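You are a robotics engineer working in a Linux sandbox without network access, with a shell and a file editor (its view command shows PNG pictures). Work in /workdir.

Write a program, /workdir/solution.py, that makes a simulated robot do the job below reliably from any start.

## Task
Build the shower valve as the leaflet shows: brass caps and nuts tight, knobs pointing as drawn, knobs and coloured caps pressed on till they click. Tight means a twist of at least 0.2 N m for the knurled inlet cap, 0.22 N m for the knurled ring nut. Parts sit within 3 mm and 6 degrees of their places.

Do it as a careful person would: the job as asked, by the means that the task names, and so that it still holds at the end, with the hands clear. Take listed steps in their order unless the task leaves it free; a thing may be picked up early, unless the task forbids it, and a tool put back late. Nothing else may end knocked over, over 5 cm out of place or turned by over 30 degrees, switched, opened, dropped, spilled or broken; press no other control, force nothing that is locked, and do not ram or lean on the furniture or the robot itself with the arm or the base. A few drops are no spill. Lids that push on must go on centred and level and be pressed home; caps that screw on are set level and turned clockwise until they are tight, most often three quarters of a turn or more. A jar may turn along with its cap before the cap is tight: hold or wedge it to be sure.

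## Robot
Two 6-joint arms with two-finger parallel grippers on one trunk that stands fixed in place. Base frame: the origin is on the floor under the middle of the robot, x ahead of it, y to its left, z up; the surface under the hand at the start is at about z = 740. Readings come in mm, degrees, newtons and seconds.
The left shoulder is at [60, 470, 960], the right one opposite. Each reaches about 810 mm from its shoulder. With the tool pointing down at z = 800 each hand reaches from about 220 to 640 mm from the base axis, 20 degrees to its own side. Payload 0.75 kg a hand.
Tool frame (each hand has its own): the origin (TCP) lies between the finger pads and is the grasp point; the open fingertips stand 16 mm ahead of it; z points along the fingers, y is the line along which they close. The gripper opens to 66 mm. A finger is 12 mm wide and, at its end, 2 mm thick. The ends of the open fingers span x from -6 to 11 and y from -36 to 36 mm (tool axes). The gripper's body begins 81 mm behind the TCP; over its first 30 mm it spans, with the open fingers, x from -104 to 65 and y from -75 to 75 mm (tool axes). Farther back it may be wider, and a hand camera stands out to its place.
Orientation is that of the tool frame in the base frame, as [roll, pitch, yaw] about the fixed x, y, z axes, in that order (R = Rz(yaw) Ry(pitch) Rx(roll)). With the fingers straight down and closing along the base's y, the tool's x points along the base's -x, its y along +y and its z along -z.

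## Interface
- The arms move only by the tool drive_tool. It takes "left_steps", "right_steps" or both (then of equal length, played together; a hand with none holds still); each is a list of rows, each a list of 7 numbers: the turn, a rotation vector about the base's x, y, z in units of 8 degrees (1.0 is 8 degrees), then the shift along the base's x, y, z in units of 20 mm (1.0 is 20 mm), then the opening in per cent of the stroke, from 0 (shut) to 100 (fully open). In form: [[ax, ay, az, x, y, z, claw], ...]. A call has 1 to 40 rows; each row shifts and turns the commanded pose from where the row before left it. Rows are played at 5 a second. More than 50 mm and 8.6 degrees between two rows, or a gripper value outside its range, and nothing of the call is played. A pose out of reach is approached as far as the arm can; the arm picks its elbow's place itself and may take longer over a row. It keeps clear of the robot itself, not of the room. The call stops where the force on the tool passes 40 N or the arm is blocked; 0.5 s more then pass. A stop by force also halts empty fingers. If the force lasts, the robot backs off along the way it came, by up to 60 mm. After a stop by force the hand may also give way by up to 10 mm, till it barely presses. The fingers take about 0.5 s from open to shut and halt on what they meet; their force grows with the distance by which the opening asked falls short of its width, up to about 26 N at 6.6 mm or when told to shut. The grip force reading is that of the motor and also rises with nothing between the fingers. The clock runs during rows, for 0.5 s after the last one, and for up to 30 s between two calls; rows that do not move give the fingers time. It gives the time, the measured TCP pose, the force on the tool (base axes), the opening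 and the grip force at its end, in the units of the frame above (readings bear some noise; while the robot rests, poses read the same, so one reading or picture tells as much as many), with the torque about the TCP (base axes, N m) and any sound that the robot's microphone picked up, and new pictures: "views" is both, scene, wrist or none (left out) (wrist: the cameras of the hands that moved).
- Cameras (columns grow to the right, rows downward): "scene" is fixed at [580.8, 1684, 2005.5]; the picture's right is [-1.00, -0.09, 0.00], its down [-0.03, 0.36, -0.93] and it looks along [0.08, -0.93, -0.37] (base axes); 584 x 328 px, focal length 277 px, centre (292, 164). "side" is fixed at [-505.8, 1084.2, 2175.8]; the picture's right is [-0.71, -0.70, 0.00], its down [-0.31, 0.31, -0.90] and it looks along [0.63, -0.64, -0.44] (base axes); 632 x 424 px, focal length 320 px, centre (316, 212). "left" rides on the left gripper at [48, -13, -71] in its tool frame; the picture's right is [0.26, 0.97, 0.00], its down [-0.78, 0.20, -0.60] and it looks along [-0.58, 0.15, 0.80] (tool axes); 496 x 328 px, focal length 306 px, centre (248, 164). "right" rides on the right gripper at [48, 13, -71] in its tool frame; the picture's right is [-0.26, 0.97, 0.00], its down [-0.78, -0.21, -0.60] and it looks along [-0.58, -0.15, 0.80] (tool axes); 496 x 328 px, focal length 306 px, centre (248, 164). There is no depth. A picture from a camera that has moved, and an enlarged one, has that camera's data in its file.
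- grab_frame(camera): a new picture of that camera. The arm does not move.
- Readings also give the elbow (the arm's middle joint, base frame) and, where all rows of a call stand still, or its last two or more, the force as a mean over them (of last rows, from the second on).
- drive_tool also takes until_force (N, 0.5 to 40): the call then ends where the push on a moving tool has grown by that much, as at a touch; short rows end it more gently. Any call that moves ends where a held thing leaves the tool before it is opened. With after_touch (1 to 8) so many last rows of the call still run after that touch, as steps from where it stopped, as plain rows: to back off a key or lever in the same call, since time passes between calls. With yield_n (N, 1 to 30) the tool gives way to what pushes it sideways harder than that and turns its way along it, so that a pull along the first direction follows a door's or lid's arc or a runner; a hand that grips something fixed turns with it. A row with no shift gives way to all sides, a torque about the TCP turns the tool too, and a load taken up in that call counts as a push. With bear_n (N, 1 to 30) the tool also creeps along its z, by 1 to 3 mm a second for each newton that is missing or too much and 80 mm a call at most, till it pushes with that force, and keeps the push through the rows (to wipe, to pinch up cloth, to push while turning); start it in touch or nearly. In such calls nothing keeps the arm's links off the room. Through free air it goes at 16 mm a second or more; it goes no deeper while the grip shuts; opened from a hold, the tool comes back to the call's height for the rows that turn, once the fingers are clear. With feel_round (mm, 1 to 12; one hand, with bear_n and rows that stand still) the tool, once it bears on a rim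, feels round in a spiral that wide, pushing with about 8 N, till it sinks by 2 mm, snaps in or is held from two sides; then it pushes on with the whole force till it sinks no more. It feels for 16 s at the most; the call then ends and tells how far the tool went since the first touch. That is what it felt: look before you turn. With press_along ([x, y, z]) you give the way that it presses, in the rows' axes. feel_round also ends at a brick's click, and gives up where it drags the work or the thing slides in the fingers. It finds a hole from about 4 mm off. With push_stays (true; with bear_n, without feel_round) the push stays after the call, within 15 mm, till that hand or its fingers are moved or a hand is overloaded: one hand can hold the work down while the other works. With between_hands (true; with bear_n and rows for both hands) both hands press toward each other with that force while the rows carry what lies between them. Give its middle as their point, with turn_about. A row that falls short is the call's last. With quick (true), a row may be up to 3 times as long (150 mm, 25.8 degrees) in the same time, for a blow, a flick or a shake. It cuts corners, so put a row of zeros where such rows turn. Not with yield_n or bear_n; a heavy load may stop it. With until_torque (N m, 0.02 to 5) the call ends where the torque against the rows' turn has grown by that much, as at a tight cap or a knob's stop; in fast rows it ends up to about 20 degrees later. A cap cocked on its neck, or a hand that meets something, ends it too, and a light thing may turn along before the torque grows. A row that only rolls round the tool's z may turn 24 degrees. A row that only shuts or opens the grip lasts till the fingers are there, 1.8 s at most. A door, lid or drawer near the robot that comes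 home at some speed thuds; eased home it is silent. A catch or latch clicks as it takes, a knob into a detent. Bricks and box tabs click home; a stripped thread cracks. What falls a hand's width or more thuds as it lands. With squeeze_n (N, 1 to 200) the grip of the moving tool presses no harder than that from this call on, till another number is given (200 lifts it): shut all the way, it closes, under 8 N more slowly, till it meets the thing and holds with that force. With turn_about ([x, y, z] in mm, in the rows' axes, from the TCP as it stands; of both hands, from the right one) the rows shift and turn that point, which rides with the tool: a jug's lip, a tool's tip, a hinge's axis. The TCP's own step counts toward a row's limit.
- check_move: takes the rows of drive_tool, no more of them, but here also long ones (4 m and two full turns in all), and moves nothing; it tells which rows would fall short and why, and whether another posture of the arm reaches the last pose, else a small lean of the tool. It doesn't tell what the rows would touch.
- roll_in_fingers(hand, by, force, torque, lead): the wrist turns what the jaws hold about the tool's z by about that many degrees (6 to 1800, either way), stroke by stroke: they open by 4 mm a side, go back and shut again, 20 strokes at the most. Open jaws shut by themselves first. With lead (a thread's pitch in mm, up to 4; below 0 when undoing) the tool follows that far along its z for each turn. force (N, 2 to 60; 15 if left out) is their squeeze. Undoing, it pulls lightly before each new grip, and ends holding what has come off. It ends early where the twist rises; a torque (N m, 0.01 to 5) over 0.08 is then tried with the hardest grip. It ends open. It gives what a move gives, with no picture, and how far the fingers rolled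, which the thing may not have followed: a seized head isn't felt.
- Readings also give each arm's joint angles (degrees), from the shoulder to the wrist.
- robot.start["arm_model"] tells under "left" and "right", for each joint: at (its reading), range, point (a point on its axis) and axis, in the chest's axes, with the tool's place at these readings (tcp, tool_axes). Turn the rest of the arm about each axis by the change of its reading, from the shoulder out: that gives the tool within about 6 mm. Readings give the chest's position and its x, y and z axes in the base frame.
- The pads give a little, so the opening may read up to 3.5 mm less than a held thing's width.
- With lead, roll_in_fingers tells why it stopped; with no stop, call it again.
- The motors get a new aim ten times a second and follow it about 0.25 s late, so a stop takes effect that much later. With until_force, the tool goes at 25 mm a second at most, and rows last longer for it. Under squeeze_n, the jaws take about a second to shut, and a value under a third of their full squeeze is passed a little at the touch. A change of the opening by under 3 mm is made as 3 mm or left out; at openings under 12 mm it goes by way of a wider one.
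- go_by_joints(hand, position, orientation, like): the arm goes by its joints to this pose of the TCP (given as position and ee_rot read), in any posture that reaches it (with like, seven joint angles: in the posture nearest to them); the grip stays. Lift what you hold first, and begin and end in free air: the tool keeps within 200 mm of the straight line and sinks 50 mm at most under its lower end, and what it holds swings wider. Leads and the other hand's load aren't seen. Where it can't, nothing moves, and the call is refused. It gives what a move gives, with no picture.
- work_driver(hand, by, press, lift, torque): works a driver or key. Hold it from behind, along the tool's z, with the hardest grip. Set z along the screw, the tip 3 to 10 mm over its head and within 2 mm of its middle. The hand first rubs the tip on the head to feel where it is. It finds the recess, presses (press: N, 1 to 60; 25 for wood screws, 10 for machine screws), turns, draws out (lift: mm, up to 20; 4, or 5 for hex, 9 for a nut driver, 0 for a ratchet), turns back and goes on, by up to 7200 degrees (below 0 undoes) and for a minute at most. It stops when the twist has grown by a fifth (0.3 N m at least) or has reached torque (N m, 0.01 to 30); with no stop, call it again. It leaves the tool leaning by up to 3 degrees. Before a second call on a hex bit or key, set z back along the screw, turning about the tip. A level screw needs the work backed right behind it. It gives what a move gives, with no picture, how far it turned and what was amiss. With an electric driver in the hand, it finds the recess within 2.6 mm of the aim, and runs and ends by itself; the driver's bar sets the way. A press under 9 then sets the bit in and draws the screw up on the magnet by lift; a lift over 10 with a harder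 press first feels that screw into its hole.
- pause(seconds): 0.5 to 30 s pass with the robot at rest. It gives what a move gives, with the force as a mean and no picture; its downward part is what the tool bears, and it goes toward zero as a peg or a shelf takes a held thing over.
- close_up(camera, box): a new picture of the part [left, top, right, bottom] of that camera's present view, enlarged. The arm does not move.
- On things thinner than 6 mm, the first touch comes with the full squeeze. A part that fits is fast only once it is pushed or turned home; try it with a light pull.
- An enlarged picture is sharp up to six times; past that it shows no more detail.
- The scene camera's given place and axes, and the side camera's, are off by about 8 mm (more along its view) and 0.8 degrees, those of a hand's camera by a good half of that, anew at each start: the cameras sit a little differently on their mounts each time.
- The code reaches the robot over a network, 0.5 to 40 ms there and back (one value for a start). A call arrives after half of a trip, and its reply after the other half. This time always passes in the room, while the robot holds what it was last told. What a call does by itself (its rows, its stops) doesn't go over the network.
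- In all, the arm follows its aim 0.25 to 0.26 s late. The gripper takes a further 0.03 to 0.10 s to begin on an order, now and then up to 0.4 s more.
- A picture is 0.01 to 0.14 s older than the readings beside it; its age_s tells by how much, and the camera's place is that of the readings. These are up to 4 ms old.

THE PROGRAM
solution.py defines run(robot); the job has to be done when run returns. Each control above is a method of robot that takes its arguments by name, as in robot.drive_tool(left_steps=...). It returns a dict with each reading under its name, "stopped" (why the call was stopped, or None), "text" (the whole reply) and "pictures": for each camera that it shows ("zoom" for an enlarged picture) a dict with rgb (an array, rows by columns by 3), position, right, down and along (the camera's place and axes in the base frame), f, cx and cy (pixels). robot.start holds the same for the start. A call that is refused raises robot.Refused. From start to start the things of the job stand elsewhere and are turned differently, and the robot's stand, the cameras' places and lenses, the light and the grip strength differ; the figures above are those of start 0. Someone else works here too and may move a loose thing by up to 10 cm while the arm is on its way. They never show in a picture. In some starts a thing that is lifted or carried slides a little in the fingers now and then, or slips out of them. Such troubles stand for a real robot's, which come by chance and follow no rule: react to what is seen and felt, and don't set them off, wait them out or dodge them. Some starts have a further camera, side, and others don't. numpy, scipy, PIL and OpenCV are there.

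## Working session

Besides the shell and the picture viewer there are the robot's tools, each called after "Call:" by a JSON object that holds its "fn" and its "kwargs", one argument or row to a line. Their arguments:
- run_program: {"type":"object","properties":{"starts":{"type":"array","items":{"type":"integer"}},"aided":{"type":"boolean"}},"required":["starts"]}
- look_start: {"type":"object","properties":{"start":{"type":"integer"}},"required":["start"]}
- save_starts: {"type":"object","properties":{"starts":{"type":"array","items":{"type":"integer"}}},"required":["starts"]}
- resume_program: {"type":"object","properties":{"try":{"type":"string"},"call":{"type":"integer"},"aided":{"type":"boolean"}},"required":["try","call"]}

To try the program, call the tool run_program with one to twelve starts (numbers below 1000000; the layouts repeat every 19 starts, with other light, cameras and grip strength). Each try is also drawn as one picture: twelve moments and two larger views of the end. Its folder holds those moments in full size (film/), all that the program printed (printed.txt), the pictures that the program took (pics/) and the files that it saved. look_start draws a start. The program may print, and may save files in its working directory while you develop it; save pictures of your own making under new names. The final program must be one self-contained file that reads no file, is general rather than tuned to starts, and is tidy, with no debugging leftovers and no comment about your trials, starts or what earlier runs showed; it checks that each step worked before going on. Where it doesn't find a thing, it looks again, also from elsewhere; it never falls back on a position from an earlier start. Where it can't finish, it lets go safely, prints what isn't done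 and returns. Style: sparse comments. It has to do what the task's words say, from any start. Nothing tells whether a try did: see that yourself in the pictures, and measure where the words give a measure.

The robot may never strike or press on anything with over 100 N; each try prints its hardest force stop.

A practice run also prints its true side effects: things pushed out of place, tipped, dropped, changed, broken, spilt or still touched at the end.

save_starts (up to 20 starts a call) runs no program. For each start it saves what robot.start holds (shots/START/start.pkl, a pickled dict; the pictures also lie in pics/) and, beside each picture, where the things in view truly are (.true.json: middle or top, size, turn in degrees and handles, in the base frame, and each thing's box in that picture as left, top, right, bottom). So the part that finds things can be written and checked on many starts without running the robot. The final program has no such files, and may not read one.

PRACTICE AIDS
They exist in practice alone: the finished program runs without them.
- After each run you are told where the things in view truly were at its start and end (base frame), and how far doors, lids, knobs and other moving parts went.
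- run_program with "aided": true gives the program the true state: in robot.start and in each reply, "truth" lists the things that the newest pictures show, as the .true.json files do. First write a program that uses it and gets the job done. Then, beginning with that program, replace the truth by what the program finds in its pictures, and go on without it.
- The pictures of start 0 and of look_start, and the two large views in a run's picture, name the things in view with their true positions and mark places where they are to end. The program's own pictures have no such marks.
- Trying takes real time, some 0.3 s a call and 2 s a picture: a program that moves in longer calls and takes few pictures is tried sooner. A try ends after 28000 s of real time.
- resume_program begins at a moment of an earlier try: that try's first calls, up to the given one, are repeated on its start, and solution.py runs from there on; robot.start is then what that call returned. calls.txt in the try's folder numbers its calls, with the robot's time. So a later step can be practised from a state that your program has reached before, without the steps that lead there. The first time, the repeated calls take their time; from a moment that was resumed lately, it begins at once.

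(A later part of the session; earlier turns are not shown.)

```bash
cd /workdir/dev; wc -l src/*; cat src/i_job.py
```

```text
   121 src/a_kin.py
   255 src/b_arm.py
   143 src/c_view.py
   282 src/d_shape.py
   177 src/e_things.py
   204 src/ee_search.py
   115 src/f_calib.py
   259 src/g_bench.py
   250 src/h_plan.py
   504 src/i_job.py
    14 src/z_run.py
  2324 total

# ----------------------------------------------------------------- the job

PITCH = 1.5
# The cover plate lies on its pins, or hangs on the sleeves with one end or both.
PERCHES = [pose(rise * Z, rot(tilt * DEG * Y))
           for rise, tilt in ((0, 0), (9, 7), (9, -7), (17, 13), (17, -13), (31, 0))]
# A finger that comes down on its overhanging edge levers it up over the ends of the board's ribs.
LEVERED = [pose((0, 22 * np.sign(tilt), 0), rot(-tilt * DEG * X)) @ pose((0, -22 * np.sign(tilt), 0))
           for tilt in (0, 8, -8, 16, -16, 27, -27)]


def between_pads(held, kind):
    """Shut pads centre a part and lay its axis in their plane."""
    if endwise(inv(held)):
        return pose((0, -apply(held, kind.shape.middle)[1], 0)) @ held
    axis = held[:3, 2]
    point = apply(held, (kind.tips + 3) * Z)
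    R = swing(axis, axis * (1, 0, 1)) @ held[:3, :3]
    if kind is PLATE:
        R = swing(R[:, 1], np.sign(R[1, 1]) * Y) @ R
    return pose(point * (1, 0, 1) - R[:, 2] * (kind.tips + 3), R)


class Job:
    def __init__(self, robot):
        self.bench = Bench(robot)
        self.planner = Planner(self.bench)
        self.carried, self.held, self.brought = None, None, None

    def slide_body(self, step, turning=False):
        """Slides the body over the table till the arm that works next reaches it with ease."""
        bench, body = self.bench, self.bench.body
        for _ in range(4):
            effort = self.planner.outlook(body.T[None], step, turning)[0]
            plan = self.planner.shift(step, turning) if effort > 7 else None
            note("effort", effort, plan and (plan[0].hand, plan[1][:3, 3], angle(plan[1][:3, 2], -Z) / DEG, gap(plan[2], body.T) * K6))
            if plan is None:
                break
            arm, grasp, goal = plan
            arm.claw = 100.0
            bench.move(arm, raised(body.T @ grasp, 30))
            arm.line(raised(body.T @ grasp, 22))
            arm.settle(raised(body.T @ grasp, 22), 1.5, 2)
            arm.line(body.T @ grasp, 6)
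            if abs(arm.grip(0) - 51) < 5:
                held = inv(arm.tool()) @ body.T
                arm.drag(goal @ inv(held))
                note("slid", arm.force, arm.torque, arm.width, gap(arm.tool() @ held, goal) * K6)
                arm.relax()
                bench.place_body(arm.tool() @ held if arm.reply["stopped"] else goal)
            note("block", arm.width)
            arm.grip(STROKE)
            arm.line(raised(arm.tool(), 45), 10)
            bench.follow_body(arm, 6)

    def straddle(self, arm, T, grasp, others):
        """Eases the open fingers past the cover plate's edges; tells whether it still lies as it did."""
        depth = PLATE.height - apply(grasp, TIP * Z)[2]
        for over, within in ((6, 1.2), (2, 0.7), (-3.5, 1.0)):
            goal = T @ grasp @ pose(-(depth + over) * Z)
            arm.line(goal, 4)
            note("eased", over, (inv(goal) @ arm.tool())[:3, 3])
            arm.settle(goal, within, 4)
            note("settled", over, (inv(goal) @ arm.tool())[:3, 3])
        view = arm.picture(apply(T, PLATE.shape.middle), 2 * PLATE.shape.radius)
        fits = [locate(PLATE.shape, [view], T @ off, variances(1, (4, 1, 1)), others) for off in LEVERED]
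        U = max(fits, key=lambda fit: fit[1])[0]
        note("straddle", [(round(angle(V[:3, 2], T[:3, 2]) / DEG), round(met, 2)) for V, met in fits], truth_near(PLATE, T))
        show(view, [(PLATE.shape, U)])
        return angle(U[:3, 2], T[:3, 2]) < 4.5 * DEG

    def pick(self, arm, part, grasp, lift=20):
        bench, kind = self.bench, part.kind
        depth = TIP - apply(inv(grasp), part.shape.points)[:, 2].min()
        before = part.T @ grasp @ pose(-(depth + 12) * Z)
        arm.claw = 100 * opening(kind, grasp) / STROKE
        bench.move(arm, before)
        view, others = arm.picture(part.middle(), 2 * part.shape.radius + 25), bench.things(part, False)
        cover = variances((1.5, 1.5, 0.5), (1, 1, 2 if kind.keyed else 0.01))
        T = locate(part.shape, [view], part.T, cover, others)[0]
        share = evidence(kind, [view], T, others)[1]
        note("pre", kind.name, gap(T, part.T) * K6, share)
        show(view, [(part.shape, T)])
        if share < 0.3:
            raise Trouble(f"the {kind.name} is no longer where it was")
        part.T = T
        if kind is not PLATE:
            arm.line(T @ grasp @ pose(-5 * Z), 8)
            arm.settle(T @ grasp @ pose(-5 * Z), 1.2, 2)
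        elif not self.straddle(arm, T, grasp, others):
            arm.line(before, 4)
            raise Trouble("a finger landed on the cover plate")
        arm.line(T @ grasp, 4)
        arm.settle(T @ grasp, 0.8, 3)
        if abs(gap(T @ grasp, arm.tool())[2]) > 1.6:
            arm.line(T @ grasp, 4)
        if kind is PLATE:
            arm.grip(kind.width - 1.5)
            note("touch", arm.width, arm.squeeze)
        # A plate that the light touch misses has tipped, and a squeeze would flip it.
        tipped = kind is PLATE and arm.width < kind.width - 1 and arm.squeeze < 2.5
        gripped = not tipped and -5.5 < arm.grip(0) - thickness(kind, grasp) < 3
        held = inv(arm.tool()) @ T
        note("grip", arm.width, gap(held, inv(grasp)) * K6, arm.force)
        if not gripped or norm(gap(T @ grasp, arm.tool())[:3]) > 6:
            self.planner.failed.append(T @ grasp)
            arm.grip(opening(kind, grasp))
            arm.line(before)
            raise Trouble(f"the grip on the {kind.name} failed")
        self.carried, self.held = part, between_pads(held, kind)
        bench.parts.remove(part)
        arm.line(raised(arm.tool(), lift), 8)

    def carry(self, arm, T):
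        """Takes the held part to a pose and sees whether it has slid on the way."""
        part = self.carried
        self.bench.move(arm, T @ inv(self.held), (part.shape, self.held))
        middle = apply(arm.tool() @ self.held, part.shape.middle) - 10 * Z
        held = self.regard(arm, [arm.picture(middle, 2 * part.shape.radius + 50)], 30)
        if norm(gap(held, self.held)[:3]) > 3.5:
            self.held = held

    def regard(self, arm, views, room):
        """The held part's pose in the tool frame; it may have slid down between the pads by some mm."""
        kind, tool = self.carried.kind, arm.tool()
        hand, T = [(hand_shape(arm.width), tool)], tool @ self.held
        down = unit(tool[2, 1] * tool[:3, 1] - Z)
        options = [pose(d * down) @ T for d in np.arange(0, room, 2.0)]
        slid = max(options, key=lambda U: merit([Sight(kind.shape, v, U, 200, hand) for v in views], U[None], 1.3)[0])
        axes = np.kron(np.eye(2), tool[:3, :3])
        cover = axes @ variances((1.5, 0.5, 2), (0.7, 4, 1.5 if kind.keyed else 0.01)) @ axes.T
        T, met = locate(kind.shape, views, T, cover, hand)
        if norm(gap(slid, T)[:3]) > 3:
            U, better = locate(kind.shape, views, slid, cover, hand)
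            note("slid?", gap(U, T)[:3], met, better)
            T = U if better > 1.15 * met else T
        if kind in CARTRIDGES:
            T = find_key(kind, views, T, hand, 30)[0]
        note("held", gap(inv(tool) @ T, self.held) * K6, met, arm.width)
        for view in views:
            show(view, [(kind.shape, T)], hand)
        return inv(tool) @ T

    def let_go(self, arm):
        part, top = self.carried, apply(self.held, self.carried.shape.points)[:, 2].min()
        arm.relax()
        part.T = arm.tool() @ self.held
        self.carried = None
        arm.grip(opening(part.kind, inv(self.held), 9))
        arm.line(arm.tool() @ pose(-(TIP - top + 10) * Z), 8)

    def set_down(self, arm, goal):
        part = self.carried
        goal = raised(goal, self.bench.floor(apply(goal, part.shape.middle)) - lowest(part.shape, goal))
        self.carry(arm, raised(goal, 28))
        arm.line(raised(goal, 4) @ inv(self.held), 6)
        for depth in (0.5, 2, 4):
            arm.line(raised(goal, -depth) @ inv(self.held), 3, touching=True)
            note("set down", arm.force, gap(arm.tool() @ self.held, goal) * K6)
            if arm.force[2] > 4:
                break
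        self.let_go(arm)
        part.astray = True
        self.bench.parts.append(part)

    def restand(self, user, part):
        """Sets a part down where and how an arm can grasp it better."""
        arm = self.bench.reaching(user, part.middle())
        grasp, T = self.planner.restand(arm, part, user)
        self.pick(arm, part, grasp)
        self.set_down(arm, T @ inv(grasp))

    def views(self, arm, point, span, others):
        """Enlarged views from the hand and from the side, both tied to the body as the hand sees it."""
        bench, body = self.bench, self.bench.body
        views = [a.picture(point, span) for a in (arm, bench.watch(arm, point))]
        others = others + [(hand_shape(arm.width), arm.tool())]
        seen, met = locate(body.shape, views[:1], body.T, variances((1.5, 1.5, 0.4), (0.15, 0.15, 0.5)), others)
        side, met2 = locate(body.shape, views[1:], seen, variances(1.5, 0.2), others)
        note("body", gap(seen, body.T) * K6, met, gap(side, seen)[:3], met2)
        if max(met, met2) < 0.17:
            raise Trouble("the body is no longer where it was")
        views[1].fix = seen @ inv(side)
        bench.place_body(seen)
        return views, seen

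    def sight(self, arm, place):
        """Measures the held part and the body; gives the body's pose as the hand sees it."""
        kind, T = self.carried.kind, arm.tool() @ self.held
        mouth = apply(self.bench.body.T, place[:3, 3] + (kind.entry - kind.seat) * Z)
        span = 2 * kind.shape.radius + 45 + max(T[2, 3] - mouth[2] - 10, 0)
        views, seen = self.views(arm, (apply(T, kind.shape.middle) + mouth) / 2, span, [(kind.shape, T)])
        self.held = self.regard(arm, views, max(T[2, 3] - mouth[2] + 2, 4))
        return seen

    def wiggle(self, arm, T, down, side):
        """Bears down with a sideways force that goes round, so that a part slides off a chamfer."""
        turns = np.arange(12) * np.pi / 3
        forces = [side * np.array([np.cos(a), np.sin(a), 0]) - down * Z for a in turns] + [-down * Z]
        arm.drive([arm.joints(T)] * len(forces), touching=True, sliding=False, loads=[arm.bend(f) for f in forces])

    def insert(self, arm, home):
        """Lowers the held part from just over its mouth as far as it goes; tells whether it went in."""
        kind = self.carried.kind
        log = []

        def tool(z, spin=0):
            return raised(home, z - kind.seat) @ spun(spin * DEG) @ inv(self.held)

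        def foot():
            F = inv(home) @ arm.tool() @ self.held
            text = f"{(F[:3, 3] + kind.seat * Z).round(1)}F{arm.force[2]:.0f}/{norm(arm.force[:2]):.0f}"
            log.append(text) if text not in log else None
            return F[2, 3] + kind.seat

        for z in (4.5, 1.5):
            arm.line(tool(kind.entry + z))
            log.append(str(foot())[:0])
        arm.line(tool(kind.entry - 3.5), 4, touching=True)
        if foot() > kind.entry - 2.8 and arm.force[2] < 4:
            arm.line(tool(kind.entry - 5), 4, touching=True)
        if foot() > kind.entry - 2.8:
            log.append("W")
            self.wiggle(arm, tool(kind.entry - 4), 10, 1.3)
        for force in (2, 2, 4, 7, 10, 13, 13, 13) if kind in (CHECK, THERMOSTAT, FLOW) else (2, 2, 2, 4, 6):
            z = foot()
            if z < kind.start + 0.7 or force > 2 and (z > kind.entry - 3 or z < kind.start + 1.7):
                break
            log.append(f"p{force}")
            arm.push(tool(max(kind.start - 1.5, z - 10)), force)
        if kind in CARTRIDGES and kind.start + 2 < foot() < kind.start + 5:
            for spin in (5, -5, 12, -12):
                log.append(f"spin{spin}")
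                arm.push(tool(kind.start - 1.5, spin), 12)
                if foot() < kind.start + 2:
                    break
            arm.push(tool(kind.start - 1.5, 0.2 * spin), 12)
        if kind.start + 2.5 < foot() < kind.entry - 3:
            log.append("W2")
            self.wiggle(arm, tool(max(foot() - 4, kind.start)), 12, 2.5)
            for _ in range(3):
                if foot() > kind.start + 1.7:
                    arm.push(tool(max(kind.start - 1.5, foot() - 10)), 8)
        note("insert", foot(), *log, arm.heard)
        return foot() < min(kind.start + 2.5, kind.entry - 2.5)

    def put_on(self, arm, place):
        """Brings the held part to its place on the body, puts it in and lets go of it."""
        bench, part, kind = self.bench, self.carried, self.carried.kind
        points = bench.body.shape.points
        under = norm(points[:, :2] - place[:2, 3], axis=1) < norm(kind.shape.points[:, :2], axis=1).max() + 3
        hover = max(points[under, 2].max(), kind.entry) + 8
        seen = bench.body.T

        def over(z):
            return seen @ raised(place, z - kind.seat)

        bench.watch(arm, over(hover)[:3, 3])
        self.carry(arm, over(hover + 20))
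        for attempt in range(8):
            height = hover if attempt % 4 == 0 else kind.entry + 8
            arm.line(over(height) @ inv(self.held), 6 if attempt else 10, touching=attempt > 0)
            if attempt % 2 == 0:
                seen = self.sight(arm, place)
            if abs(arm.width - kind.width) > 6 or apply(self.held, kind.shape.points)[:, 2].min() > TIP - 2:
                raise Trouble(f"the {kind.name} has slid too far in the fingers")
            if height > kind.entry + 12:
                arm.line(over(hover - 3) @ inv(self.held))
                arm.line(over(kind.entry + 8) @ inv(self.held), 8)
            if self.insert(arm, seen @ place):
                self.let_go(arm)
                return part.T
        raise Trouble(f"the {kind.name} did not go in")

    def measure(self, arm, kind, T):
        """Where a part sits on the body, in the body's frame; None if it is not seen there."""
        body = self.bench.body
        views, seen = self.views(arm, apply(T, kind.shape.middle), 2 * kind.shape.radius + 45, [(kind.shape, T)])
        others = [(body.shape, seen), (hand_shape(arm.width), arm.tool())]
        cover = variances((0.7, 0.7, 3), (1.5, 1.5, 3 if kind.keyed else 0.01))
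        fits = [locate(kind.shape, views, T @ off, cover, others, 4) for off in PERCHES[:None if kind is PLATE else 1]]
        U, met = max(fits, key=lambda fit: fit[1])
        note("fits", np.array([fit[1] for fit in fits])) if kind is PLATE else None
        if kind in CARTRIDGES:
            U = find_key(kind, views, U, others, 4)[0]
        for view in views:
            show(view, [others[0], (kind.shape, U)], others[1:])
        F = inv(seen) @ U
        note("MEASURE", kind.name, F[:3, 3], angle(F[:3, 2], Z) / DEG, heading(F[:, 0]) / DEG, met,
             np.array([Sight(kind.shape, v, U, 400, others).score(U[None], 0.5) for v in views]).ravel(), truth_near(kind, U))
        colour, edges = Sight(kind.shape, views[0], U, 400, others).score(U[None], 0.5)
        return F if met > 0.14 and colour + edges > 0.58 else None

    def press(self, arm, kind, F):
        """Presses a part home with the fingertips; tells whether it took the full force and clicked."""
        body, (face, width) = self.bench.body, kind.press

        def tool(z):
            return arm.touching(apply(body.T, (F[0, 3], 0, z + face)))

        def foot():
            return apply(arm.tool(), TIPS)[2] - TABLE - face

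        log = []
        arm.travel(tool(F[2, 3] + kind.height - face + 9))
        arm.grip(width)
        arm.line(tool(F[2, 3] + 9), 6)
        arm.line(tool(F[2, 3] + 4))
        arm.settle(tool(F[2, 3] + 4), 1, 2)
        arm.line(tool(F[2, 3] + 1.5))
        for force in (2, 8, 13, 18, 22, 26, 30):
            arm.push(tool(max(kind.seat - 4, foot() - 4.5)), force)
            log.append(f"{force}:{foot():.1f}F{arm.force[2]:.0f}/{norm(arm.force[:2]):.0f}")
            firm = bool(arm.reply["stopped"]) or arm.force[2] > 29
            if firm:
                break
        if foot() > kind.seat + 2:
            self.wiggle(arm, tool(foot() - 2), 18, 2.5)
            log.append(f"W{foot():.1f}")
        note("press", *log, arm.heard)
        arm.relax()
        arm.line(raised(arm.tool(), 35), 8)
        arm.grip(opening(kind))
        return firm and (kind not in CLICKING or any(sound in arm.heard for sound in ("snap", "click")))

    def tighten(self, arm, enough):
        """Turns on in small steps till the torque is enough or the pads slip; gives the highest torque."""
        peak = 0
        log = []
        for step in range(14):
            arm.twist(3.5 * DEG, hold=1)
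            torque = arm.steady_torque()
            peak = max(peak, torque)
            log.append(round(100 * torque))
            if peak > enough or peak > max(torque + 0.07, 0.17) or step > 3 and peak < 0.075:
                break
        note("tighten", log, arm.width)
        return peak

    def swing_back(self, arm, lift):
        """Rolls the open fingers back for the next stroke, lifted over the body's pins."""
        if lift:
            arm.line(raised(arm.tool(), lift), 8)
        arm.twist(-150 * DEG - arm.q[5], pace=20 * DEG, quick=True)
        if arm.reply["stopped"]:
            raise Trouble("the fingers caught on the body")

    def screw(self, arm, kind, F):
        """Turns a cap or nut down stroke by stroke, and then tight; gives the highest torque."""
        def tool():
            z = max(F[2, 3] - PITCH * turned / (2 * np.pi), kind.seat)
            z += TIP + (min(kind.tips, 4.5) if snug else kind.tips)
            T = arm.plumb(apply(self.bench.body.T, (F[0, 3], 0, z)), (7 * len(peaks) - 155) * DEG)
            return T @ pose(-1.5 * snug * X)

        turned, peaks, snug = 0, [], F[2, 3] < kind.seat + 0.8
        arm.claw = 100 * (kind.width + 9) / STROKE
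        self.bench.move(arm, raised(tool(), kind.height + 5))
        arm.line(raised(tool(), 3), 6)
        for _ in range(12):
            arm.line(tool(), 4)
            arm.settle(tool(), 0.8, 3)
            if abs(arm.grip(0) - kind.width) > 4:
                raise Trouble(f"the {kind.name} is not between the fingers")
            if not snug:
                turned += arm.twist(275 * DEG, 4, until_torque=0.12)
            if snug or arm.reply["stopped"]:
                peaks.append(self.tighten(arm, kind.torque + 0.09))
                snug = peaks[-1] > 0.1
            arm.relax()
            arm.grip(kind.width + 9)
            if max(peaks, default=0) > kind.torque + 0.09 or len(peaks) > 3:
                break
            self.swing_back(arm, 16 if kind is INLET_CAP else 0)
        note("screw", turned / DEG, np.array(peaks), arm.heard)
        arm.line(raised(arm.tool(), kind.height + 7), 8)
        return max(peaks, default=0)

    def fetch(self, arm, step):
        """Takes a step's part, after setting it down better if need be; gives its place on the body."""
        bench, (kind, at) = self.bench, step
        for tries in range(6):
            part = bench.find(arm, kind)
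            cost, grasp, goal = self.planner.direct(arm, part, bench.body.T @ pose((at, 0, kind.seat)))
            note("plan", kind.name, part.tilt() / DEG, cost, grasp is not None and angle(grasp[:3, 2], -Z) / DEG)
            if cost < (np.inf if tries else 12) and not (part.key_hidden and tries < 3):
                self.pick(arm, part, grasp)
                return inv(bench.body.T) @ goal
            self.restand(arm, part)
        raise Trouble(f"the {kind.name} could not be stood up")

    def drive_home(self, arm, step, F):
        """Screws or presses a part home that has been put on; gives where it then sits."""
        bench, (kind, at), torque = self.bench, step, 0
        if kind.torque:
            self.slide_body(step, True)
            arm = min(bench.arms, key=lambda a: a.distance(apply(bench.body.T, F[:3, 3])) - 25 * (a is arm))
        for tries in range(3):
            if kind.torque:
                torque = max(torque, self.screw(arm, kind, F))
                done = torque > kind.torque + (0.09, 0.06, 0.03)[tries]
            else:
                done = self.press(arm, kind, F) or tries == 2
            F = self.measure(arm, kind, bench.body.T @ pose((at, 0, kind.seat), F[:3, :3]))
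            if F is None or done and sits(step, F, kind.seat + 1.5):
                break
        return F if done else None

    def build(self, step):
        """Does a step; after a mishap at the body it first looks whether the part is on it already."""
        bench, (kind, at) = self.bench, step
        arm, F = bench.arms[step in TRIM_STEPS], None
        if self.brought == step:
            T = bench.body.T @ pose((at, 0, kind.start))
            bench.look(arm, apply(T, kind.shape.middle), 150)
            F = self.measure(arm, kind, T)
            if F is not None and not sits(step, F, kind.start + 3):
                bench.parts.append(Part(kind, bench.body.T @ F, True))
                F = None
        if F is None:
            self.slide_body(step)
            place = self.fetch(arm, step)
            self.brought, arm.heard = step, ""
            F = self.measure(arm, kind, self.put_on(arm, place))
        if F is None or not sits(step, F, kind.start + 3):
            raise Trouble(f"the {kind.name} does not sit right")
        if kind.torque or kind.press:
            F = self.drive_home(arm, step, F)
        if F is None or not sits(step, F, kind.seat + 1.8):
            raise Trouble(f"the {kind.name} is not home")
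        bench.record(bench.fitted + [step])

    def reseat(self, arm, T):
        """Takes the cover plate where it hangs under the knobs, levels it and lowers it again."""
        bench, part = self.bench, Part(PLATE, T)
        bench.parts = [part]
        _, grasp, home = self.planner.direct(arm, part, bench.body.T @ pose(PLATE.seat * Z))
        if grasp is None:
            raise Trouble("no way was found to grasp the cover plate")
        self.pick(arm, part, grasp, 2)
        try:
            self.insert(arm, home)
        finally:
            self.let_go(arm)

    def review(self):
        """Nothing holds the cover plate down: sees that it still lies on its pins."""
        bench, arm = self.bench, self.bench.arms[1]
        bench.record([step for step in STEPS if step != PLATE_STEP])
        for turn in (0, -35, 35, 0):
            T = bench.body.T @ pose(PLATE.seat * Z)
            bench.look(arm, T[:3, 3], 190, turn)
            F = self.measure(arm, PLATE, T)
            if F is not None and sits(PLATE_STEP, F, PLATE.seat + 1.8):
                return bench.record(STEPS)
            if F is not None and F[2, 3] > PLATE.seat + 1.8:
                self.reseat(arm, bench.body.T @ F)
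        raise Trouble("the cover plate is not down")

    def recover(self):
        """After a mishap: empties the hand and lifts it clear."""
        bench, arm, part = self.bench, self.bench.busy, self.carried
        arm.relax()
        if part is not None and arm.width < 3:
            T = arm.tool() @ self.held
            bench.parts.append(Part(part.kind, raised(T, bench.floor(T[:3, 3]) - lowest(part.shape, T)), True))
            self.carried = part = None
        if part is None:
            arm.grip(min(arm.width + 9, STROKE))
        if arm.tool()[2, 3] < bench.overhead() + 20:
            arm.line(raised(arm.tool(), bench.overhead() + 20 - arm.tool()[2, 3]), 8)
        if part is not None:
            self.set_down(arm, self.planner.put_back(arm, part, inv(self.held)))

    def persist(self, tries, work, *arguments):
        """Does a piece of work, starting over after each mishap."""
        for attempt in range(1, tries + 1):
            try:
                if attempt > 1:
                    self.recover()
                    self.bench.follow_body(self.bench.busy, 4)
                return work(*arguments)
            except Exception as trouble:
                note("TROUBLE", repr(trouble), "" if isinstance(trouble, Trouble) else traceback.format_exc()[-700:])
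                if attempt == tries:
                    raise
                print("Trying again:", trouble)

    def withdraw(self, after_mishap):
        """Leaves both hands empty and clear of the work."""
        moves = [self.recover] * 2 * after_mishap + [arm.park for arm in self.bench.arms]
        for move in moves:
            try:
                move()
            except Exception as trouble:
                print("While withdrawing:", trouble)


def sits(step, F, height):
    """Whether a part at F in the body's frame is on its place, no higher than this."""
    kind, at = step
    straight = angle(F[:3, 2], Z) < 5 * DEG and not (kind.keyed and abs(heading(F[:, 0])) > 5 * DEG)
    return straight and norm(F[:2, 3] - (at, 0)) < 3 and F[2, 3] < height
```

```bash
cd /workdir/dev; cat src/b_arm.py; cat src/g_bench.py; cat src/z_run.py
```

```text
# ------------------------------------------------------------------ motion

TIP = 16.0
TIPS = np.array([7.5, 0, TIP])
STROKE = 66.0
SAG = np.array([0, 1.36, 0.54, 0, 0.3, 0]) * DEG
STIFFNESS = np.array([43, 265, 227, 10, 37, 10.4]) * 1000
JITTER = np.array([0.05, 0.14, 0.13, 0.09, 0.11, 0.11]) * DEG


class Trouble(Exception):
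    """A step did not work out; it may be tried again."""


def between(A, B, t):
    return nudge(A, t * gap(B, A))


def eased(n):
    """Fractions of a way for n full rows and two shorter ones at its end."""
    steps = np.r_[np.ones(n), 0.55, 0.2] if n > 1 else np.ones(1)
    return np.cumsum(steps) / steps.sum()


def camera_pose(picture):
    return pose(picture["position"], rot(rotvec(np.transpose([picture["right"], picture["down"], picture["along"]]))))


class Arm:
    """One arm. Poses are true ones: readings corrected by the measured joint offsets."""

    def __init__(self, robot, hand):
        self.robot, self.hand = robot, hand
        self.side = 1 if hand == "left" else -1
        start = robot.start
        self.shoulder = pose(np.add(start["chest position"], start["arm_model"][hand]["point"][1]))
        self.given_shoulder = self.shoulder
        self.offset = np.zeros(6)
        self.droop = np.zeros(6)
        self.friction = 1.0
        self.claw = 100.0
        self.load = np.zeros(6)
        self.heard = ""
        self.cast = np.zeros(3)
        self.read(start)
        self.mount = inv(self.tool()) @ camera_pose(start["pictures"][hand])
        self.given_mount = self.mount
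        self.aim = self.q - SAG * leverage(self.q)

    def read(self, reply):
        R = Rotation.from_euler("xyz", reply[self.hand + "_ee_rot"], degrees=True).as_matrix()
        self.q = inverse(inv(self.given_shoulder) @ pose(reply[self.hand + "_position"], R))
        self.width = reply[self.hand + "_gripper_width"]
        self.squeeze = reply[self.hand + "_finger_force"]
        self.force = np.array(reply[self.hand + "_force"])
        self.torque = reply[self.hand + "_torque"][2]
        self.reply = reply

    def tool(self, q=None):
        q = self.q if q is None else q
        return self.shoulder @ forward(q + self.offset + self.droop * leverage(q))

    def joints(self, T):
        q = inverse(inv(self.shoulder) @ T) - self.offset
        return q - self.droop * leverage(q)

    def margin(self, T):
        """How far the pose lies inside the joints' ranges; below zero it is out of reach."""
        q = self.joints(T)
        return min((q - LOW).min(), (HIGH - q).min())

    def band(self, q):
        """How far a joint's aim has to lead before friction lets it move."""
        return np.array([0.16, self.friction * (0.57 + 0.64 * leverage(q)[1]), 0.22, 0.1, 0.2, 0.13]) * DEG

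    def lead(self):
        return self.aim - self.load + SAG * leverage(self.q) - self.q

    def drive(self, path, hold=0, loads=None, touching=False, sliding=True, **options):
        """Plays one row for each set of joint angles, with sag, friction and loads made up for."""
        start, at, aim, rows = self.q, self.q, self.aim, []
        lead = np.clip(self.lead(), -self.band(at), self.band(at))
        for q, self.load in zip(path, loads or [np.zeros(6)] * len(path)):
            moves = np.abs(q - at) > 0.03 * DEG
            lead = np.where(moves, np.sign(q - at) * self.band(q), lead) * sliding
            at = np.where(moves, q, at)
            goal = at + lead - SAG * leverage(at) + self.load
            d = gap(forward(goal), forward(aim))
            n = int(max(norm(d[:3]) / 49, norm(d[3:]) / ((25 if options.get("quick") else 8.5) * DEG))) + 1
            rows += [[*d[3:] / n / (8 * DEG), *d[:3] / n / 20, self.claw]] * n
            aim = goal
        rows += [[0.0] * 6 + [self.claw]] * hold
        for i in range(0, len(rows), 40):
            steps = [[float(v) for v in row] for row in rows[i:i + 40]]
            self.read(self.robot.drive_tool(**{self.hand + "_steps": steps}, **options))
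            self.heard += str(self.reply.get("heard", ""))
            if self.reply["stopped"]:
                break
        self.aim = aim
        if self.reply["stopped"]:
            self.lose_aim()
            if "left the tool" in self.reply["stopped"]:
                raise Trouble("a part slipped out of the fingers")
        elif len(path) and not touching:
            miss = at - self.q
            self.aim = aim - miss * (1 if max(abs(at - start)) > 8 * DEG or max(abs(miss)) > DEG else 0.5)
        return self.reply

    def lose_aim(self):
        """After a stop, or a move that the robot steered itself, the aim is about where the arm is."""
        self.load = np.zeros(6)
        self.aim = self.q - SAG * leverage(self.q)

    def line(self, T, step=12.0, **options):
        here = self.tool()
        d = gap(T, here)
        n = int(max(norm(d[:3]) / step, norm(d[3:]) / (6 * DEG))) + 1
        return self.drive([self.joints(between(here, T, t)) for t in eased(n)], **options)

    def bend(self, force, point=10 * Z):
        """How far the joints give when a point of the tool exerts this force."""
        here = apply(self.tool(), point)
        J = np.array([apply(self.tool(self.q + d), point) - here for d in np.eye(6) * 1e-4]) * 1e4
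        return J @ force / STIFFNESS

    def push(self, T, force, step=3.0, **options):
        """Moves toward a pose while bearing on what is in the way with a force."""
        here, load = self.tool(), self.bend(-force * Z)
        shares = eased(int(norm(gap(T, here)[:3]) / step) + 1)
        return self.drive([self.joints(between(here, T, t)) for t in shares], touching=True,
                          loads=[self.load + t * (load - self.load) for t in shares], **options)

    def drag(self, T, friction=11, lift=7):
        """Slides a heavy thing over the table, taking some of its weight; in a turn it twists between the pads."""
        here = self.tool()
        d = gap(T, here)
        way = norm([*d[:2], 70 * d[5]])
        load = self.bend(np.r_[friction * d[:2] / way, lift]) * (0.08, 1, 1, 0.08, 1, 0)
        T = nudge(T, np.r_[np.zeros(5), 70 * d[5] / way * 17 * DEG])
        shares = eased(int(max(norm(d[:2]) / 9, norm(gap(T, here)[3:]) / (5 * DEG))) + 2)
        self.drive([self.q] + [self.joints(between(here, T, t)) for t in shares], touching=True,
                   loads=[self.bend(lift * Z)] + [load] * len(shares))

    def settle(self, T, within=0.7, tries=5):
        """Closes in on a pose, moving only those joints that are worth their jitter."""
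        weight = np.array([1, 1, 0.45, 45, 45, 25])
        for _ in range(tries):
            here = self.tool()
            error = weight * gap(T, here)
            if norm(error) < within:
                break
            J = np.array([weight * gap(self.tool(self.q + d), here) for d in np.eye(6) * 1e-4]).T * 1e4
            best = (np.inf, None)
            for mask in range(1, 64):
                use = [j for j in range(6) if mask >> j & 1]
                step = np.zeros(6)
                step[use] = np.linalg.lstsq(J[:, use], error, rcond=None)[0]
                cost = norm(J @ step - error) ** 2 + norm(J[:, use] * JITTER[use]) ** 2
                best = min(best, (cost, step), key=lambda b: b[0])
            self.drive([self.q + best[1]])
        return norm(weight * gap(T, self.tool()))

    def grip(self, width, squeeze=200):
        self.claw = float(np.clip(100 * width / STROKE, 0, 100))
        self.drive([], hold=1, touching=True, squeeze_n=squeeze)
        return self.width

    def relax(self):
        self.drive([self.q], touching=True, sliding=False)

    def twist(self, turn, force=0, pace=8 * DEG, **options):
        """Rolls the last joint alone, clockwise as seen from above; gives how far it went."""
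        start, n = self.q, int(abs(turn) / pace) + 1
        self.drive([start + np.eye(6)[5] * turn * (i + 1) / n for i in range(n)], touching=True, sliding=False,
                   loads=[self.bend(-force * Z)] * n, **options)
        return self.q[5] - start[5]

    def steady_torque(self):
        """The torque about the tool's axis once a thread has stopped creeping."""
        return np.mean([self.drive([], hold=rows, touching=True)[self.hand + "_torque"][2] for rows in (1, 1, 1)])

    def route(self, T, floor):
        """Poses that lead up to the floor height, over by the joints, and down to a pose."""
        here = self.tool()
        ends = [raised(P, max(0, floor - P[2, 3])) for P in (here, T)]
        a, b = (np.clip(self.joints(P), LOW, HIGH) for P in ends)
        over = [self.tool(a + t * (b - a)) for t in np.linspace(0, 1, 30)]
        over = [raised(P, max(0, floor - P[2, 3])) for P in over]
        up = [between(here, ends[0], t) for t in np.linspace(0, 1, 6)]
        down = [between(ends[1], T, t) for t in np.linspace(0, 1, 6)]
        return np.array(up + over + down)

    def travel(self, T, floor=0):
        poses = self.route(T, floor)
        qs = np.clip([self.joints(P) for P in poses], LOW, HIGH)
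        steps = np.array([gap(B, A) for A, B in zip(poses, poses[1:])])
        pace = np.where((np.arange(len(steps)) < 5) | (np.arange(len(steps)) > 35), 20, 42)
        cost = np.maximum(norm(steps[:, :3], axis=1) / pace, norm(steps[:, 3:], axis=1) / (7.8 * DEG))
        cost = np.r_[0, np.cumsum(cost + 1e-9)]
        at = eased(int(cost[-1] + 0.3) + 1) * cost[-1]
        self.drive(np.transpose([np.interp(at, cost, q) for q in qs.T]))
        if self.reply["stopped"]:
            raise Trouble(f"the {self.hand} arm was stopped on its way: {self.reply['stopped']}")

    def plumb(self, point, roll=None):
        """The pose with the fingers straight down at a point and the last joint at this angle."""
        q = self.joints(pose(point, rot(self.outward(point) * Z) @ DOWN))
        return pose(point, rot(self.outward(point) * Z) @ DOWN) @ spun((self.q[5] if roll is None else roll) - q[5])

    def touching(self, point):
        """The pose with the fingertips' edge on a point, leaning little more than the reach asks for."""
        for lean in range(5, 36, 5):
            R = rot(self.outward(point) * Z) @ rot(-lean * DEG * Y) @ DOWN
            if self.distance(point - (HAND + TIP) * R[:, 2]) < 565:
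                break
        return pose(point - R @ TIPS, R)

    def distance(self, points):
        return norm(np.asarray(points)[..., :2] - self.shoulder[:2, 3], axis=-1)

    def outward(self, point):
        return heading(point - self.shoulder[:3, 3])

    def picture(self, point=None, span=None):
        """A new view; with a point, an enlarged one of about span mm round it."""
        if point is None:
            return self.view(self.robot.grab_frame(camera=self.hand), self.hand)
        lens = self.robot.start["pictures"][self.hand]
        P = apply(inv(self.tool() @ self.mount), point)
        size = SIZE * np.clip(lens["f"] * span / P[2] / SIZE[1], 0.2, 1)
        corner = np.clip((lens["cx"], lens["cy"]) + lens["f"] * P[:2] / P[2] - size / 2, 0, SIZE - size)
        box = [float(v) for v in (*corner, *(corner + size))]
        return self.view(self.robot.close_up(camera=self.hand, box=box), "zoom")

    def view(self, reply, name):
        picture = reply["pictures"][name]
        self.q = inverse(inv(self.given_shoulder) @ camera_pose(picture) @ inv(self.given_mount))
        return View(picture, self)

    def viewpoint(self, point, distance, turn=0, pitch=0, roll=0, floor=890):
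        """A reachable pose that shows the point just ahead of the fingers, near the given angles."""
        sight = apply(self.mount, distance * unit(np.array([0, -0.2, 1])))
        options = [(abs(a) + 1.5 * abs(b) + 1.5 * abs(c), turn + a, pitch + b, roll + c)
                   for a in range(-120, 121, 20) for b in (0, -10, 10, 20, 30, 45) for c in (0, -15, 15, -30, 30)]
        for _, a, b, c in sorted(options):
            R = rot((self.outward(point) + a * DEG) * Z) @ rot(-b * DEG * Y) @ rot(c * DEG * X) @ DOWN
            T = pose(point - R @ sight, R)
            T = raised(T, max(0, floor - T[2, 3]))
            if max(abs(b), abs(c)) <= 35 and self.margin(T) > 3 * DEG:
                return T
        raise Trouble(f"the {self.hand} camera can't get a view of {np.round(point)}")

    def park(self):
        self.travel(self.shoulder @ pose((260, 0, 20), DOWN), 930)

# --------------------------------------------------------------- the bench

MIDDLE = (260, 640, -240, 240)


class Bench:
    """What is known of the bench: the body, the boards and the loose parts."""

    def __init__(self, robot):
        self.robot = robot
        self.arms = [Arm(robot, "left"), Arm(robot, "right")]
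        self.calibration = Calibration(self.arms)
        self.body, self.boards, self.parts = None, [], []
        self.busy, self.fitted = None, []

    def other(self, arm):
        return self.arms[arm is self.arms[0]]

    def reaching(self, arm, place):
        """This arm, unless a place is far from it and nearer to the other."""
        return self.other(arm) if arm.distance(place) > max(640, self.other(arm).distance(place)) else arm

    def use(self, arm):
        """Clears the other arm out of the way."""
        other = self.other(arm)
        if self.busy is not arm and (self.busy is other or abs(other.tool()[1, 3]) < 380):
            other.park()
        self.busy = arm
        return arm

    def watch(self, arm, point):
        """Has the idle arm's camera look from the side at the point of the body where this arm works."""
        other, centre = self.other(arm), apply(self.body.T, 60 * Z)
        for turn in (0, 15, -15, 30, -30, 45, -45):
            a = other.outward(centre) + other.side * turn * DEG
            way = np.array([np.cos(a), np.sin(a), 0])
            eye = centre - (300 + INLET * abs(way @ self.body.T[:3, 0])) * way + 150 * Z
            R = rot(heading(point - eye) * Z) @ rot(-25 * DEG * Y) @ DOWN
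            T = pose(eye - R @ other.mount[:3, 3], R)
            if other.margin(T) > 3 * DEG:
                break
        off = gap(T, other.tool())
        if norm(off[:3]) > 40 or abs(off[5]) > 8 * DEG:
            other.claw = 100.0
            other.travel(T, self.overhead() + 15)
        self.busy = arm
        return other

    def things(self, without=None, boards=True):
        """The shapes and poses of all that stands on the table."""
        things = [self.body] + self.boards * boards + self.parts
        return [(thing.shape, thing.T) for thing in things if thing not in (None, without)]

    def front(self):
        """Where the boards begin: the table ends a little before, the leaflet stands behind them."""
        return np.mean([board.T[0, 3] for board in self.boards]) - 135

    def move(self, arm, T, load=None):
        """Travels to a pose, just high enough for the hand and its load to pass over all things."""
        points = np.vstack([finger_points(arm.width), finger_points(arm.claw * STROKE / 100), HOUSING])
        if load is not None:
            points = np.vstack([points, apply(load[1], load[0].points[::5])])
        self.use(arm)
        for floor in np.arange(BOARD + 45, 1000, 12):
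            way = arm.route(T, floor)[6:36]
            if clearance(points, way, self.things()).min() > (28 if load else 20) and stand_room(way).min() > 14:
                break
        arm.travel(T, floor)

    def follow_body(self, arm, doubt):
        """Finds the body again near where it should be."""
        for turn, pitch in ((0, 0), (50, 10), (-50, 10)):
            view = self.look(arm, apply(self.body.T, 40 * Z), 260, turn, pitch)
            cover = variances((doubt, doubt, 1), (0.2, 0.2, doubt / 2))
            T, met = locate(self.body.shape, [view], self.body.T, cover, reach=max(doubt, 2.5))
            T, met = locate(self.body.shape, [view], T, variances((2, 2, 1), (0.2, 0.2, 1)))
            note("follow", gap(T, self.body.T) * K6, met)
            if met > 0.3:
                return self.place_body(T)
            doubt *= 2
        self.place_body(self.find_body(arm, self.body.shape)[0])

    def place_body(self, T):
        self.body.T = raised(flat(T), TABLE - T[2, 3])

    def record(self, steps):
        """Takes these steps as the ones that are done."""
        self.fitted, self.body.shape = steps, body_shape(steps)

    def overhead(self):
        """A height for the TCP that is clear of all things."""
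        return max(TABLE + self.body.shape.high[2] + 45, 872) if self.parts else 890

    def look(self, arm, point, distance, turn=0, pitch=0, roll=0, span=None):
        point = np.array(point, float)
        T = arm.viewpoint(point, distance, arm.side * turn, pitch, roll, self.overhead())
        arm.claw = 100.0
        self.use(arm).travel(T, self.overhead())
        return arm.picture(point if span else None, span)

    def find_body(self, arm, shape):
        """Searches the middle of the bench for the body, then makes sure which end is which."""
        for x, y, pitch in ((430, 40, -10), (400, -120, -10), (450, 190, -10), (330, 0, -25)):
            view = self.look(arm, (x, arm.side * y, TABLE), 400, 0, pitch)
            poses, scores = sweep(shape, [view], MIDDLE, 10, np.arange(0, 360, 8) * DEG, TABLE, 8)
            rough = poses[scores.argmax()]
            view = self.look(arm, apply(rough, 30 * Z), 270, 0, 5)
            cover, blurs = variances((15, 15, 8), (2.5, 2.5, 5)), np.geomspace(10, 1, 15)
            fits = [hunt(shape, [view], rough @ spun(a), cover, blurs, n=300)[0] for a in (0, np.pi)]
            fits += [T @ spun(np.pi) for T in fits]
            fits = [align(shape, [view], T, (2, 1.5, 1), T, cover) for T in fits]
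            T, _, met = max(fits, key=lambda f: merit([Sight(shape, view, f[0], 1500)], f[0][None], 1.5)[0])
            if met > 0.3:
                return T, view
        raise Trouble("the valve body was not found")

    def calibrate(self, arm):
        """Views of the body and of the arm's own board show how the arm really stands; gives the board's views."""
        views, fingers = [], False
        whole = self.look(arm, (420, arm.side * 320, TABLE), 430, 20, -15)
        arm.cast = whole.cast()
        if self.body is None:
            T, view = self.find_body(arm, BODY_SHAPE)
            self.body = self.calibration.add(Mark(BODY_SHAPE, T))
            views.append(view)
        for shift in (0, 15, -15):
            for turn, pitch, roll, distance in ((-40, -15, 10, 230), (-80, 0, 0, 250), (10, -15, -10, 220),
                                                (50, 10, 10, 250), (90, 0, 0, 240)):
                views.append(self.look(arm, apply(self.body.T, 30 * Z), distance - shift, turn + shift, pitch, roll))
            fingers = fingers or self.calibration.measure_fingers([whole] + views)
            good = self.calibration.learn(views, self.body, (5, 2, 0.5))
            if fingers and good > 3:
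                break
        if good < 3:
            raise Trouble(f"the {arm.hand} arm could not be calibrated")
        box = (300, 580, *sorted((arm.side * 130, arm.side * 520)))
        poses, scores = sweep(MAT_SHAPE, [whole], box, 7, np.arange(-12, 13, 2) * DEG, TABLE, 7, 200)
        board = self.calibration.add(Mark(MAT_SHAPE, poses[scores.argmax()], (8, 8, 2 * DEG)))
        self.boards.append(board)
        survey = self.survey(arm)
        self.calibration.learn([whole] + survey, board, (2, 0.7, 0.5))
        self.calibration.learn(views, self.body, (0.5,))
        return survey

    def take_stock(self):
        """Calibrates both arms and then finds the parts in their views."""
        surveys = [self.calibrate(arm) for arm in self.arms]
        for arm in self.arms:
            self.parts += self.detect(surveys.pop(0), self.region(arm), self.missing(arm))

    def survey(self, arm):
        centre = self.boards[self.arms.index(arm)].T[:3, 3]
        return [self.look(arm, centre + (dx, arm.side * dy, 10), 290, turn, pitch) for dx, dy, turn, pitch in (
            (0, 0, 35, -15), (-130, 0, 50, -25), (-130, -140, 30, -10), (0, -150, 0, -20), (130, -140, -25, 0),
            (140, 0, 15, -10), (130, 140, -15, 0), (0, 150, -40, -10), (-130, 140, -30, -20))]

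    def floor(self, place):
        """The height of what a part would rest on at a place."""
        P = np.r_[place[:2], TABLE]
        return BOARD if any((abs(apply(inv(board.T), P)[:2]) < (135, 125)).all() for board in self.boards) else TABLE

    def detect(self, views, box, kinds):
        """Finds parts of these kinds in a box, apart from those that are known."""
        places, maps = material_maps(views, box, self.body)
        table = open_table(places, maps, self.boards, self.body)
        body, guesses = [(self.body.shape, self.body.T)], []
        for kind in dict.fromkeys(kinds):
            starts = list(outlines(kind, views, box, places, table)) if kind in (PLATE, SLEEVE) else []
            if kind is PLATE:
                starts += dot_pairs(places, maps, table)
            else:
                spots = blobs(DARK if kind is SLEEVE else kind.material, kind.width / 2, places, maps, table)
                starts += [pose((*spot, BOARD)) for spot in spots[:4 if kind is SLEEVE else None]]
            for T in starts:
                seen = best_views(views, T[:3, 3] + 15 * Z, min(kind.shape.radius, 70), 4)
                if seen:
                    T = recognise(kind, seen, T, self.floor(T[:3, 3]), RESTING, body, 2)
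                    score, share = evidence(kind, seen, T, body)
                    part = Part(kind, T)
                    part.score, part.share = score, share
                    if share > 0.15 and all(overlap(part, other) < 5 for other in self.parts + [self.body]):
                        guesses.append((score, part))
        self.guesses = guesses
        return choose(guesses, kinds)

    def region(self, arm):
        """The box round an arm's board in which its parts may lie."""
        x, y = self.boards[self.arms.index(arm)].T[:2, 3]
        return (x - 190, x + 200, *sorted((y - arm.side * 250, y + arm.side * 220)))

    def share(self, arm):
        return INNER_STEPS if arm is self.arms[0] else TRIM_STEPS

    def missing(self, arm):
        """The kinds of an arm's parts that are neither fitted nor known to lie somewhere."""
        kinds = [step[0] for step in self.share(arm) if step not in self.fitted]
        for part in self.parts:
            if part.kind in kinds:
                kinds.remove(part.kind)
        return kinds

    def search_near(self, arm, place, reach=170):
        x, y = np.clip(place[:2], (self.front() + 20, -580), (self.front() + 260, 580))
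        kinds, arm = self.missing(arm), self.reaching(arm, (x, y))
        views = [self.look(arm, (x + dx, y + arm.side * dy, BOARD), 320, turn, pitch) for dx, dy, turn, pitch in (
            (0, 0, 0, -15), (-70, -70, 45, -15), (70, -70, -30, 0), (70, 70, 30, 0), (-70, 70, -45, -15))]
        self.parts += self.detect(views, (x - reach, x + reach, y - reach, y + reach), kinds)

    def search_board(self, arm):
        x0, x1, y0, y1 = self.region(arm)
        self.parts = [part for part in self.parts if part.kind not in dict(self.share(arm))
                      or not (x0 < part.T[0, 3] < x1 and y0 < part.T[1, 3] < y1)]
        self.parts += self.detect(self.survey(arm), (x0, x1, y0, y1), self.missing(arm))

    def inspect(self, arm, part):
        """Measures a part closely, and puts mixed-up knobs right; tells whether it is there."""
        radius = part.shape.radius
        views = [self.look(arm, part.middle(), max(175, 2.6 * radius), turn, 3, span=2 * radius + 30)
                 for turn in ((-100, 10, 120) if part.kind in CARTRIDGES else (-35, 45))]
        others = self.things(part, False)
        fits = {kind: examine(kind, views, part.T, lowest(part.shape, part.T), others)
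                for kind in (KNOBS if part.kind in KNOBS else [part.kind])}
        kind, (T, share) = max(fits.items(), key=lambda fit: fit[1][1])
        if kind is not part.kind and share > 0.45:
            for knob in self.parts:
                knob.kind = dict(zip(KNOBS, KNOBS[::-1])).get(knob.kind, knob.kind)
        if part.kind in CARTRIDGES:
            T, area = find_key(part.kind, views, T, others)
            part.key_hidden = area < 8
            note("key", area, heading(T[:, 0]) / DEG)
        note("inspect", part.kind.name, apply(T, part.shape.middle), angle(T[:3, 2], Z) / DEG, share, truth_near(part.kind, T))
        for view in views:
            show(view, [(part.shape, T)])
        if share > 0.45:
            part.T = T
            if part.kind is PLATE and not face_up(views, T):
                raise Trouble("the cover plate lies face down")
        return share > 0.45

    def find(self, arm, kind):
        """A loose part of a kind, freshly measured; where it has gone, the search widens."""
        for tries in range(8):
            part = min((p for p in self.parts if p.kind is kind), key=Part.awkwardness, default=None)
            if part is not None:
                if not self.inspect(self.reaching(arm, part.middle()), part):
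                    self.parts.remove(part)
                elif part.kind is kind:
                    return part
                else:
                    continue
            note("SEARCH", kind.name, tries)
            if part is not None and tries < 2:
                self.search_near(arm, part.middle())
            elif tries in (0, 1, 2, 6):
                self.search_board(arm)
            elif tries < 6:
                self.search_near(arm, self.body.T[:3, 3] - (tries - 3) * arm.side * 170 * Y, 210)
        raise Trouble(f"the {kind.name} was not found")


def run(robot):
    job = Job(robot)
    try:
        job.bench.take_stock()
        for step in STEPS:
            job.persist(9, job.build, step)
        job.persist(3, job.review)
    except Exception as trouble:
        print("Stopped:", trouble)
    undone = [step[0].name for step in STEPS if step not in job.bench.fitted]
    job.withdraw(bool(undone))
    print("Not done: " + ", ".join(undone) if undone else "The shower valve is built.")
```

```bash
cd /workdir/dev; python - <<'E'
import glob,os
fs=sorted((int(os.path.basename(f).split('_')[0]),os.path.basename(f)) for f in glob.glob('/workdir/runs/072_start224/pics/*.png'))
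print(' '.join(f'{i}:{f[:-4]}' for i,(c,f) in enumerate(fs) if 150<i<330))
E
```

```text
151:1021_left 152:1024_right 153:1026_right 154:1028_right 155:1030_right 156:1032_right 157:1034_right 158:1036_right 159:1038_right 160:1040_right 161:1042_right 162:1045_left 163:1047_left 164:1049_left 165:1051_left 166:1053_left 167:1055_left 168:1057_left 169:1059_left 170:1062_left 171:1066_left 172:1068_left 173:1070_zoom 174:1071_zoom 175:1073_left 176:1075_left 177:1077_left 178:1079_left 179:1081_left 180:1083_left 181:1085_left 182:1087_left 183:1089_left 184:1091_left 185:1093_left 186:1095_left 187:1097_left 188:1099_left 189:1101_left 190:1103_left 191:1105_left 192:1107_left 193:1109_left 194:1111_left 195:1113_left 196:1115_left 197:1117_left 198:1119_left 199:1121_left 200:1123_left 201:1126_left 202:1128_left 203:1130_left 204:1132_left 205:1134_left 206:1136_left 207:1139_right 208:1141_right 209:1143_right 210:1145_right 211:1147_right 212:1149_right 213:1151_right 214:1153_right 215:1155_right 216:1157_right 217:1160_left 218:1162_left 219:1164_left 220:1166_left 221:1168_left 222:1170_left 223:1172_left 224:1174_left 225:1176_left 226:1181_left 227:1183_left 228:1185_zoom 229:1186_zoom 230:1196_left 231:1198_left 232:1199_zoom 233:1200_zoom 234:1202_left 235:1204_left 236:1206_left 237:1208_left 238:1210_left 239:1212_left 240:1214_left 241:1216_left 242:1218_left 243:1220_left 244:1222_left 245:1224_left 246:1226_left 247:1228_left 248:1230_left 249:1232_left 250:1234_left 251:1236_left 252:1238_left 253:1240_left 254:1243_left 255:1245_left 256:1247_left 257:1249_left 258:1251_left 259:1253_left 260:1255_left 261:1257_left 262:1259_left 263:1261_left 264:1263_left 265:1265_left 266:1268_right 267:1270_right 268:1272_right 269:1274_right 270:1276_right 271:1278_right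 272:1280_right 273:1282_right 274:1284_right 275:1286_right 276:1289_left 277:1291_left 278:1293_left 279:1295_left 280:1297_left 281:1299_left 282:1301_left 283:1304_left 284:1306_left 285:1310_left 286:1312_left 287:1314_zoom 288:1315_zoom 289:1324_left 290:1326_left 291:1327_zoom 292:1328_zoom 293:1330_left 294:1332_left 295:1334_left 296:1336_left 297:1338_left 298:1340_left 299:1342_left 300:1344_left 301:1346_left 302:1348_left 303:1350_left 304:1352_left 305:1354_left 306:1356_left 307:1358_left 308:1360_left 309:1362_left 310:1364_left 311:1366_left 312:1368_left 313:1370_left 314:1372_left 315:1375_left 316:1377_left 317:1379_left 318:1381_left 319:1383_left 320:1385_left 321:1387_left 322:1389_left 323:1391_left 324:1393_left 325:1396_right 326:1398_right 327:1400_right 328:1402_right 329:1404_right
```

```bash
cd /workdir/dev; python - <<'E'
import glob,os
fs=sorted((int(os.path.basename(f).split('_')[0]),os.path.basename(f)) for f in glob.glob('/workdir/runs/072_start224/pics/*.png'))
print(' '.join(f'{i}:{f[:-4]}' for i,(c,f) in enumerate(fs) if 60<i<152))
E
grep -v "drive_tool$\|grab_frame$\|close_up$" ../runs/072_start224/calls.txt | cut -c1-200 | head -60
```

```text
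61:221_zoom 62:223_zoom 63:224_zoom 64:233_zoom 65:234_zoom 66:442_zoom 67:443_zoom 68:480_zoom 69:481_zoom 70:493_right 71:497_zoom 72:499_zoom 73:501_zoom 74:511_zoom 75:513_zoom 76:514_zoom 77:524_zoom 78:525_zoom 79:727_zoom 80:728_zoom 81:748_zoom 82:749_zoom 83:752_zoom 84:754_zoom 85:756_zoom 86:758_zoom 87:767_zoom 88:769_zoom 89:770_zoom 90:789_zoom 91:790_zoom 92:807_zoom 93:808_zoom 94:810_zoom 95:812_zoom 96:815_zoom 97:817_zoom 98:826_zoom 99:828_zoom 100:829_zoom 101:840_zoom 102:841_zoom 103:856_zoom 104:857_zoom 105:859_zoom 106:861_zoom 107:863_zoom 108:872_zoom 109:874_zoom 110:875_zoom 111:886_zoom 112:887_zoom 113:935_zoom 114:936_zoom 115:938_zoom 116:940_zoom 117:942_zoom 118:955_left 119:958_left 120:959_zoom 121:960_zoom 122:962_zoom 123:964_zoom 124:966_left 125:968_left 126:970_left 127:972_left 128:974_left 129:976_left 130:978_left 131:980_left 132:982_left 133:984_left 134:986_left 135:988_left 136:990_left 137:992_left 138:994_left 139:996_left 140:998_left 141:1000_left 142:1002_left 143:1004_left 144:1006_left 145:1008_left 146:1010_left 147:1013_left 148:1015_left 149:1017_left 150:1019_left 151:1021_left
```

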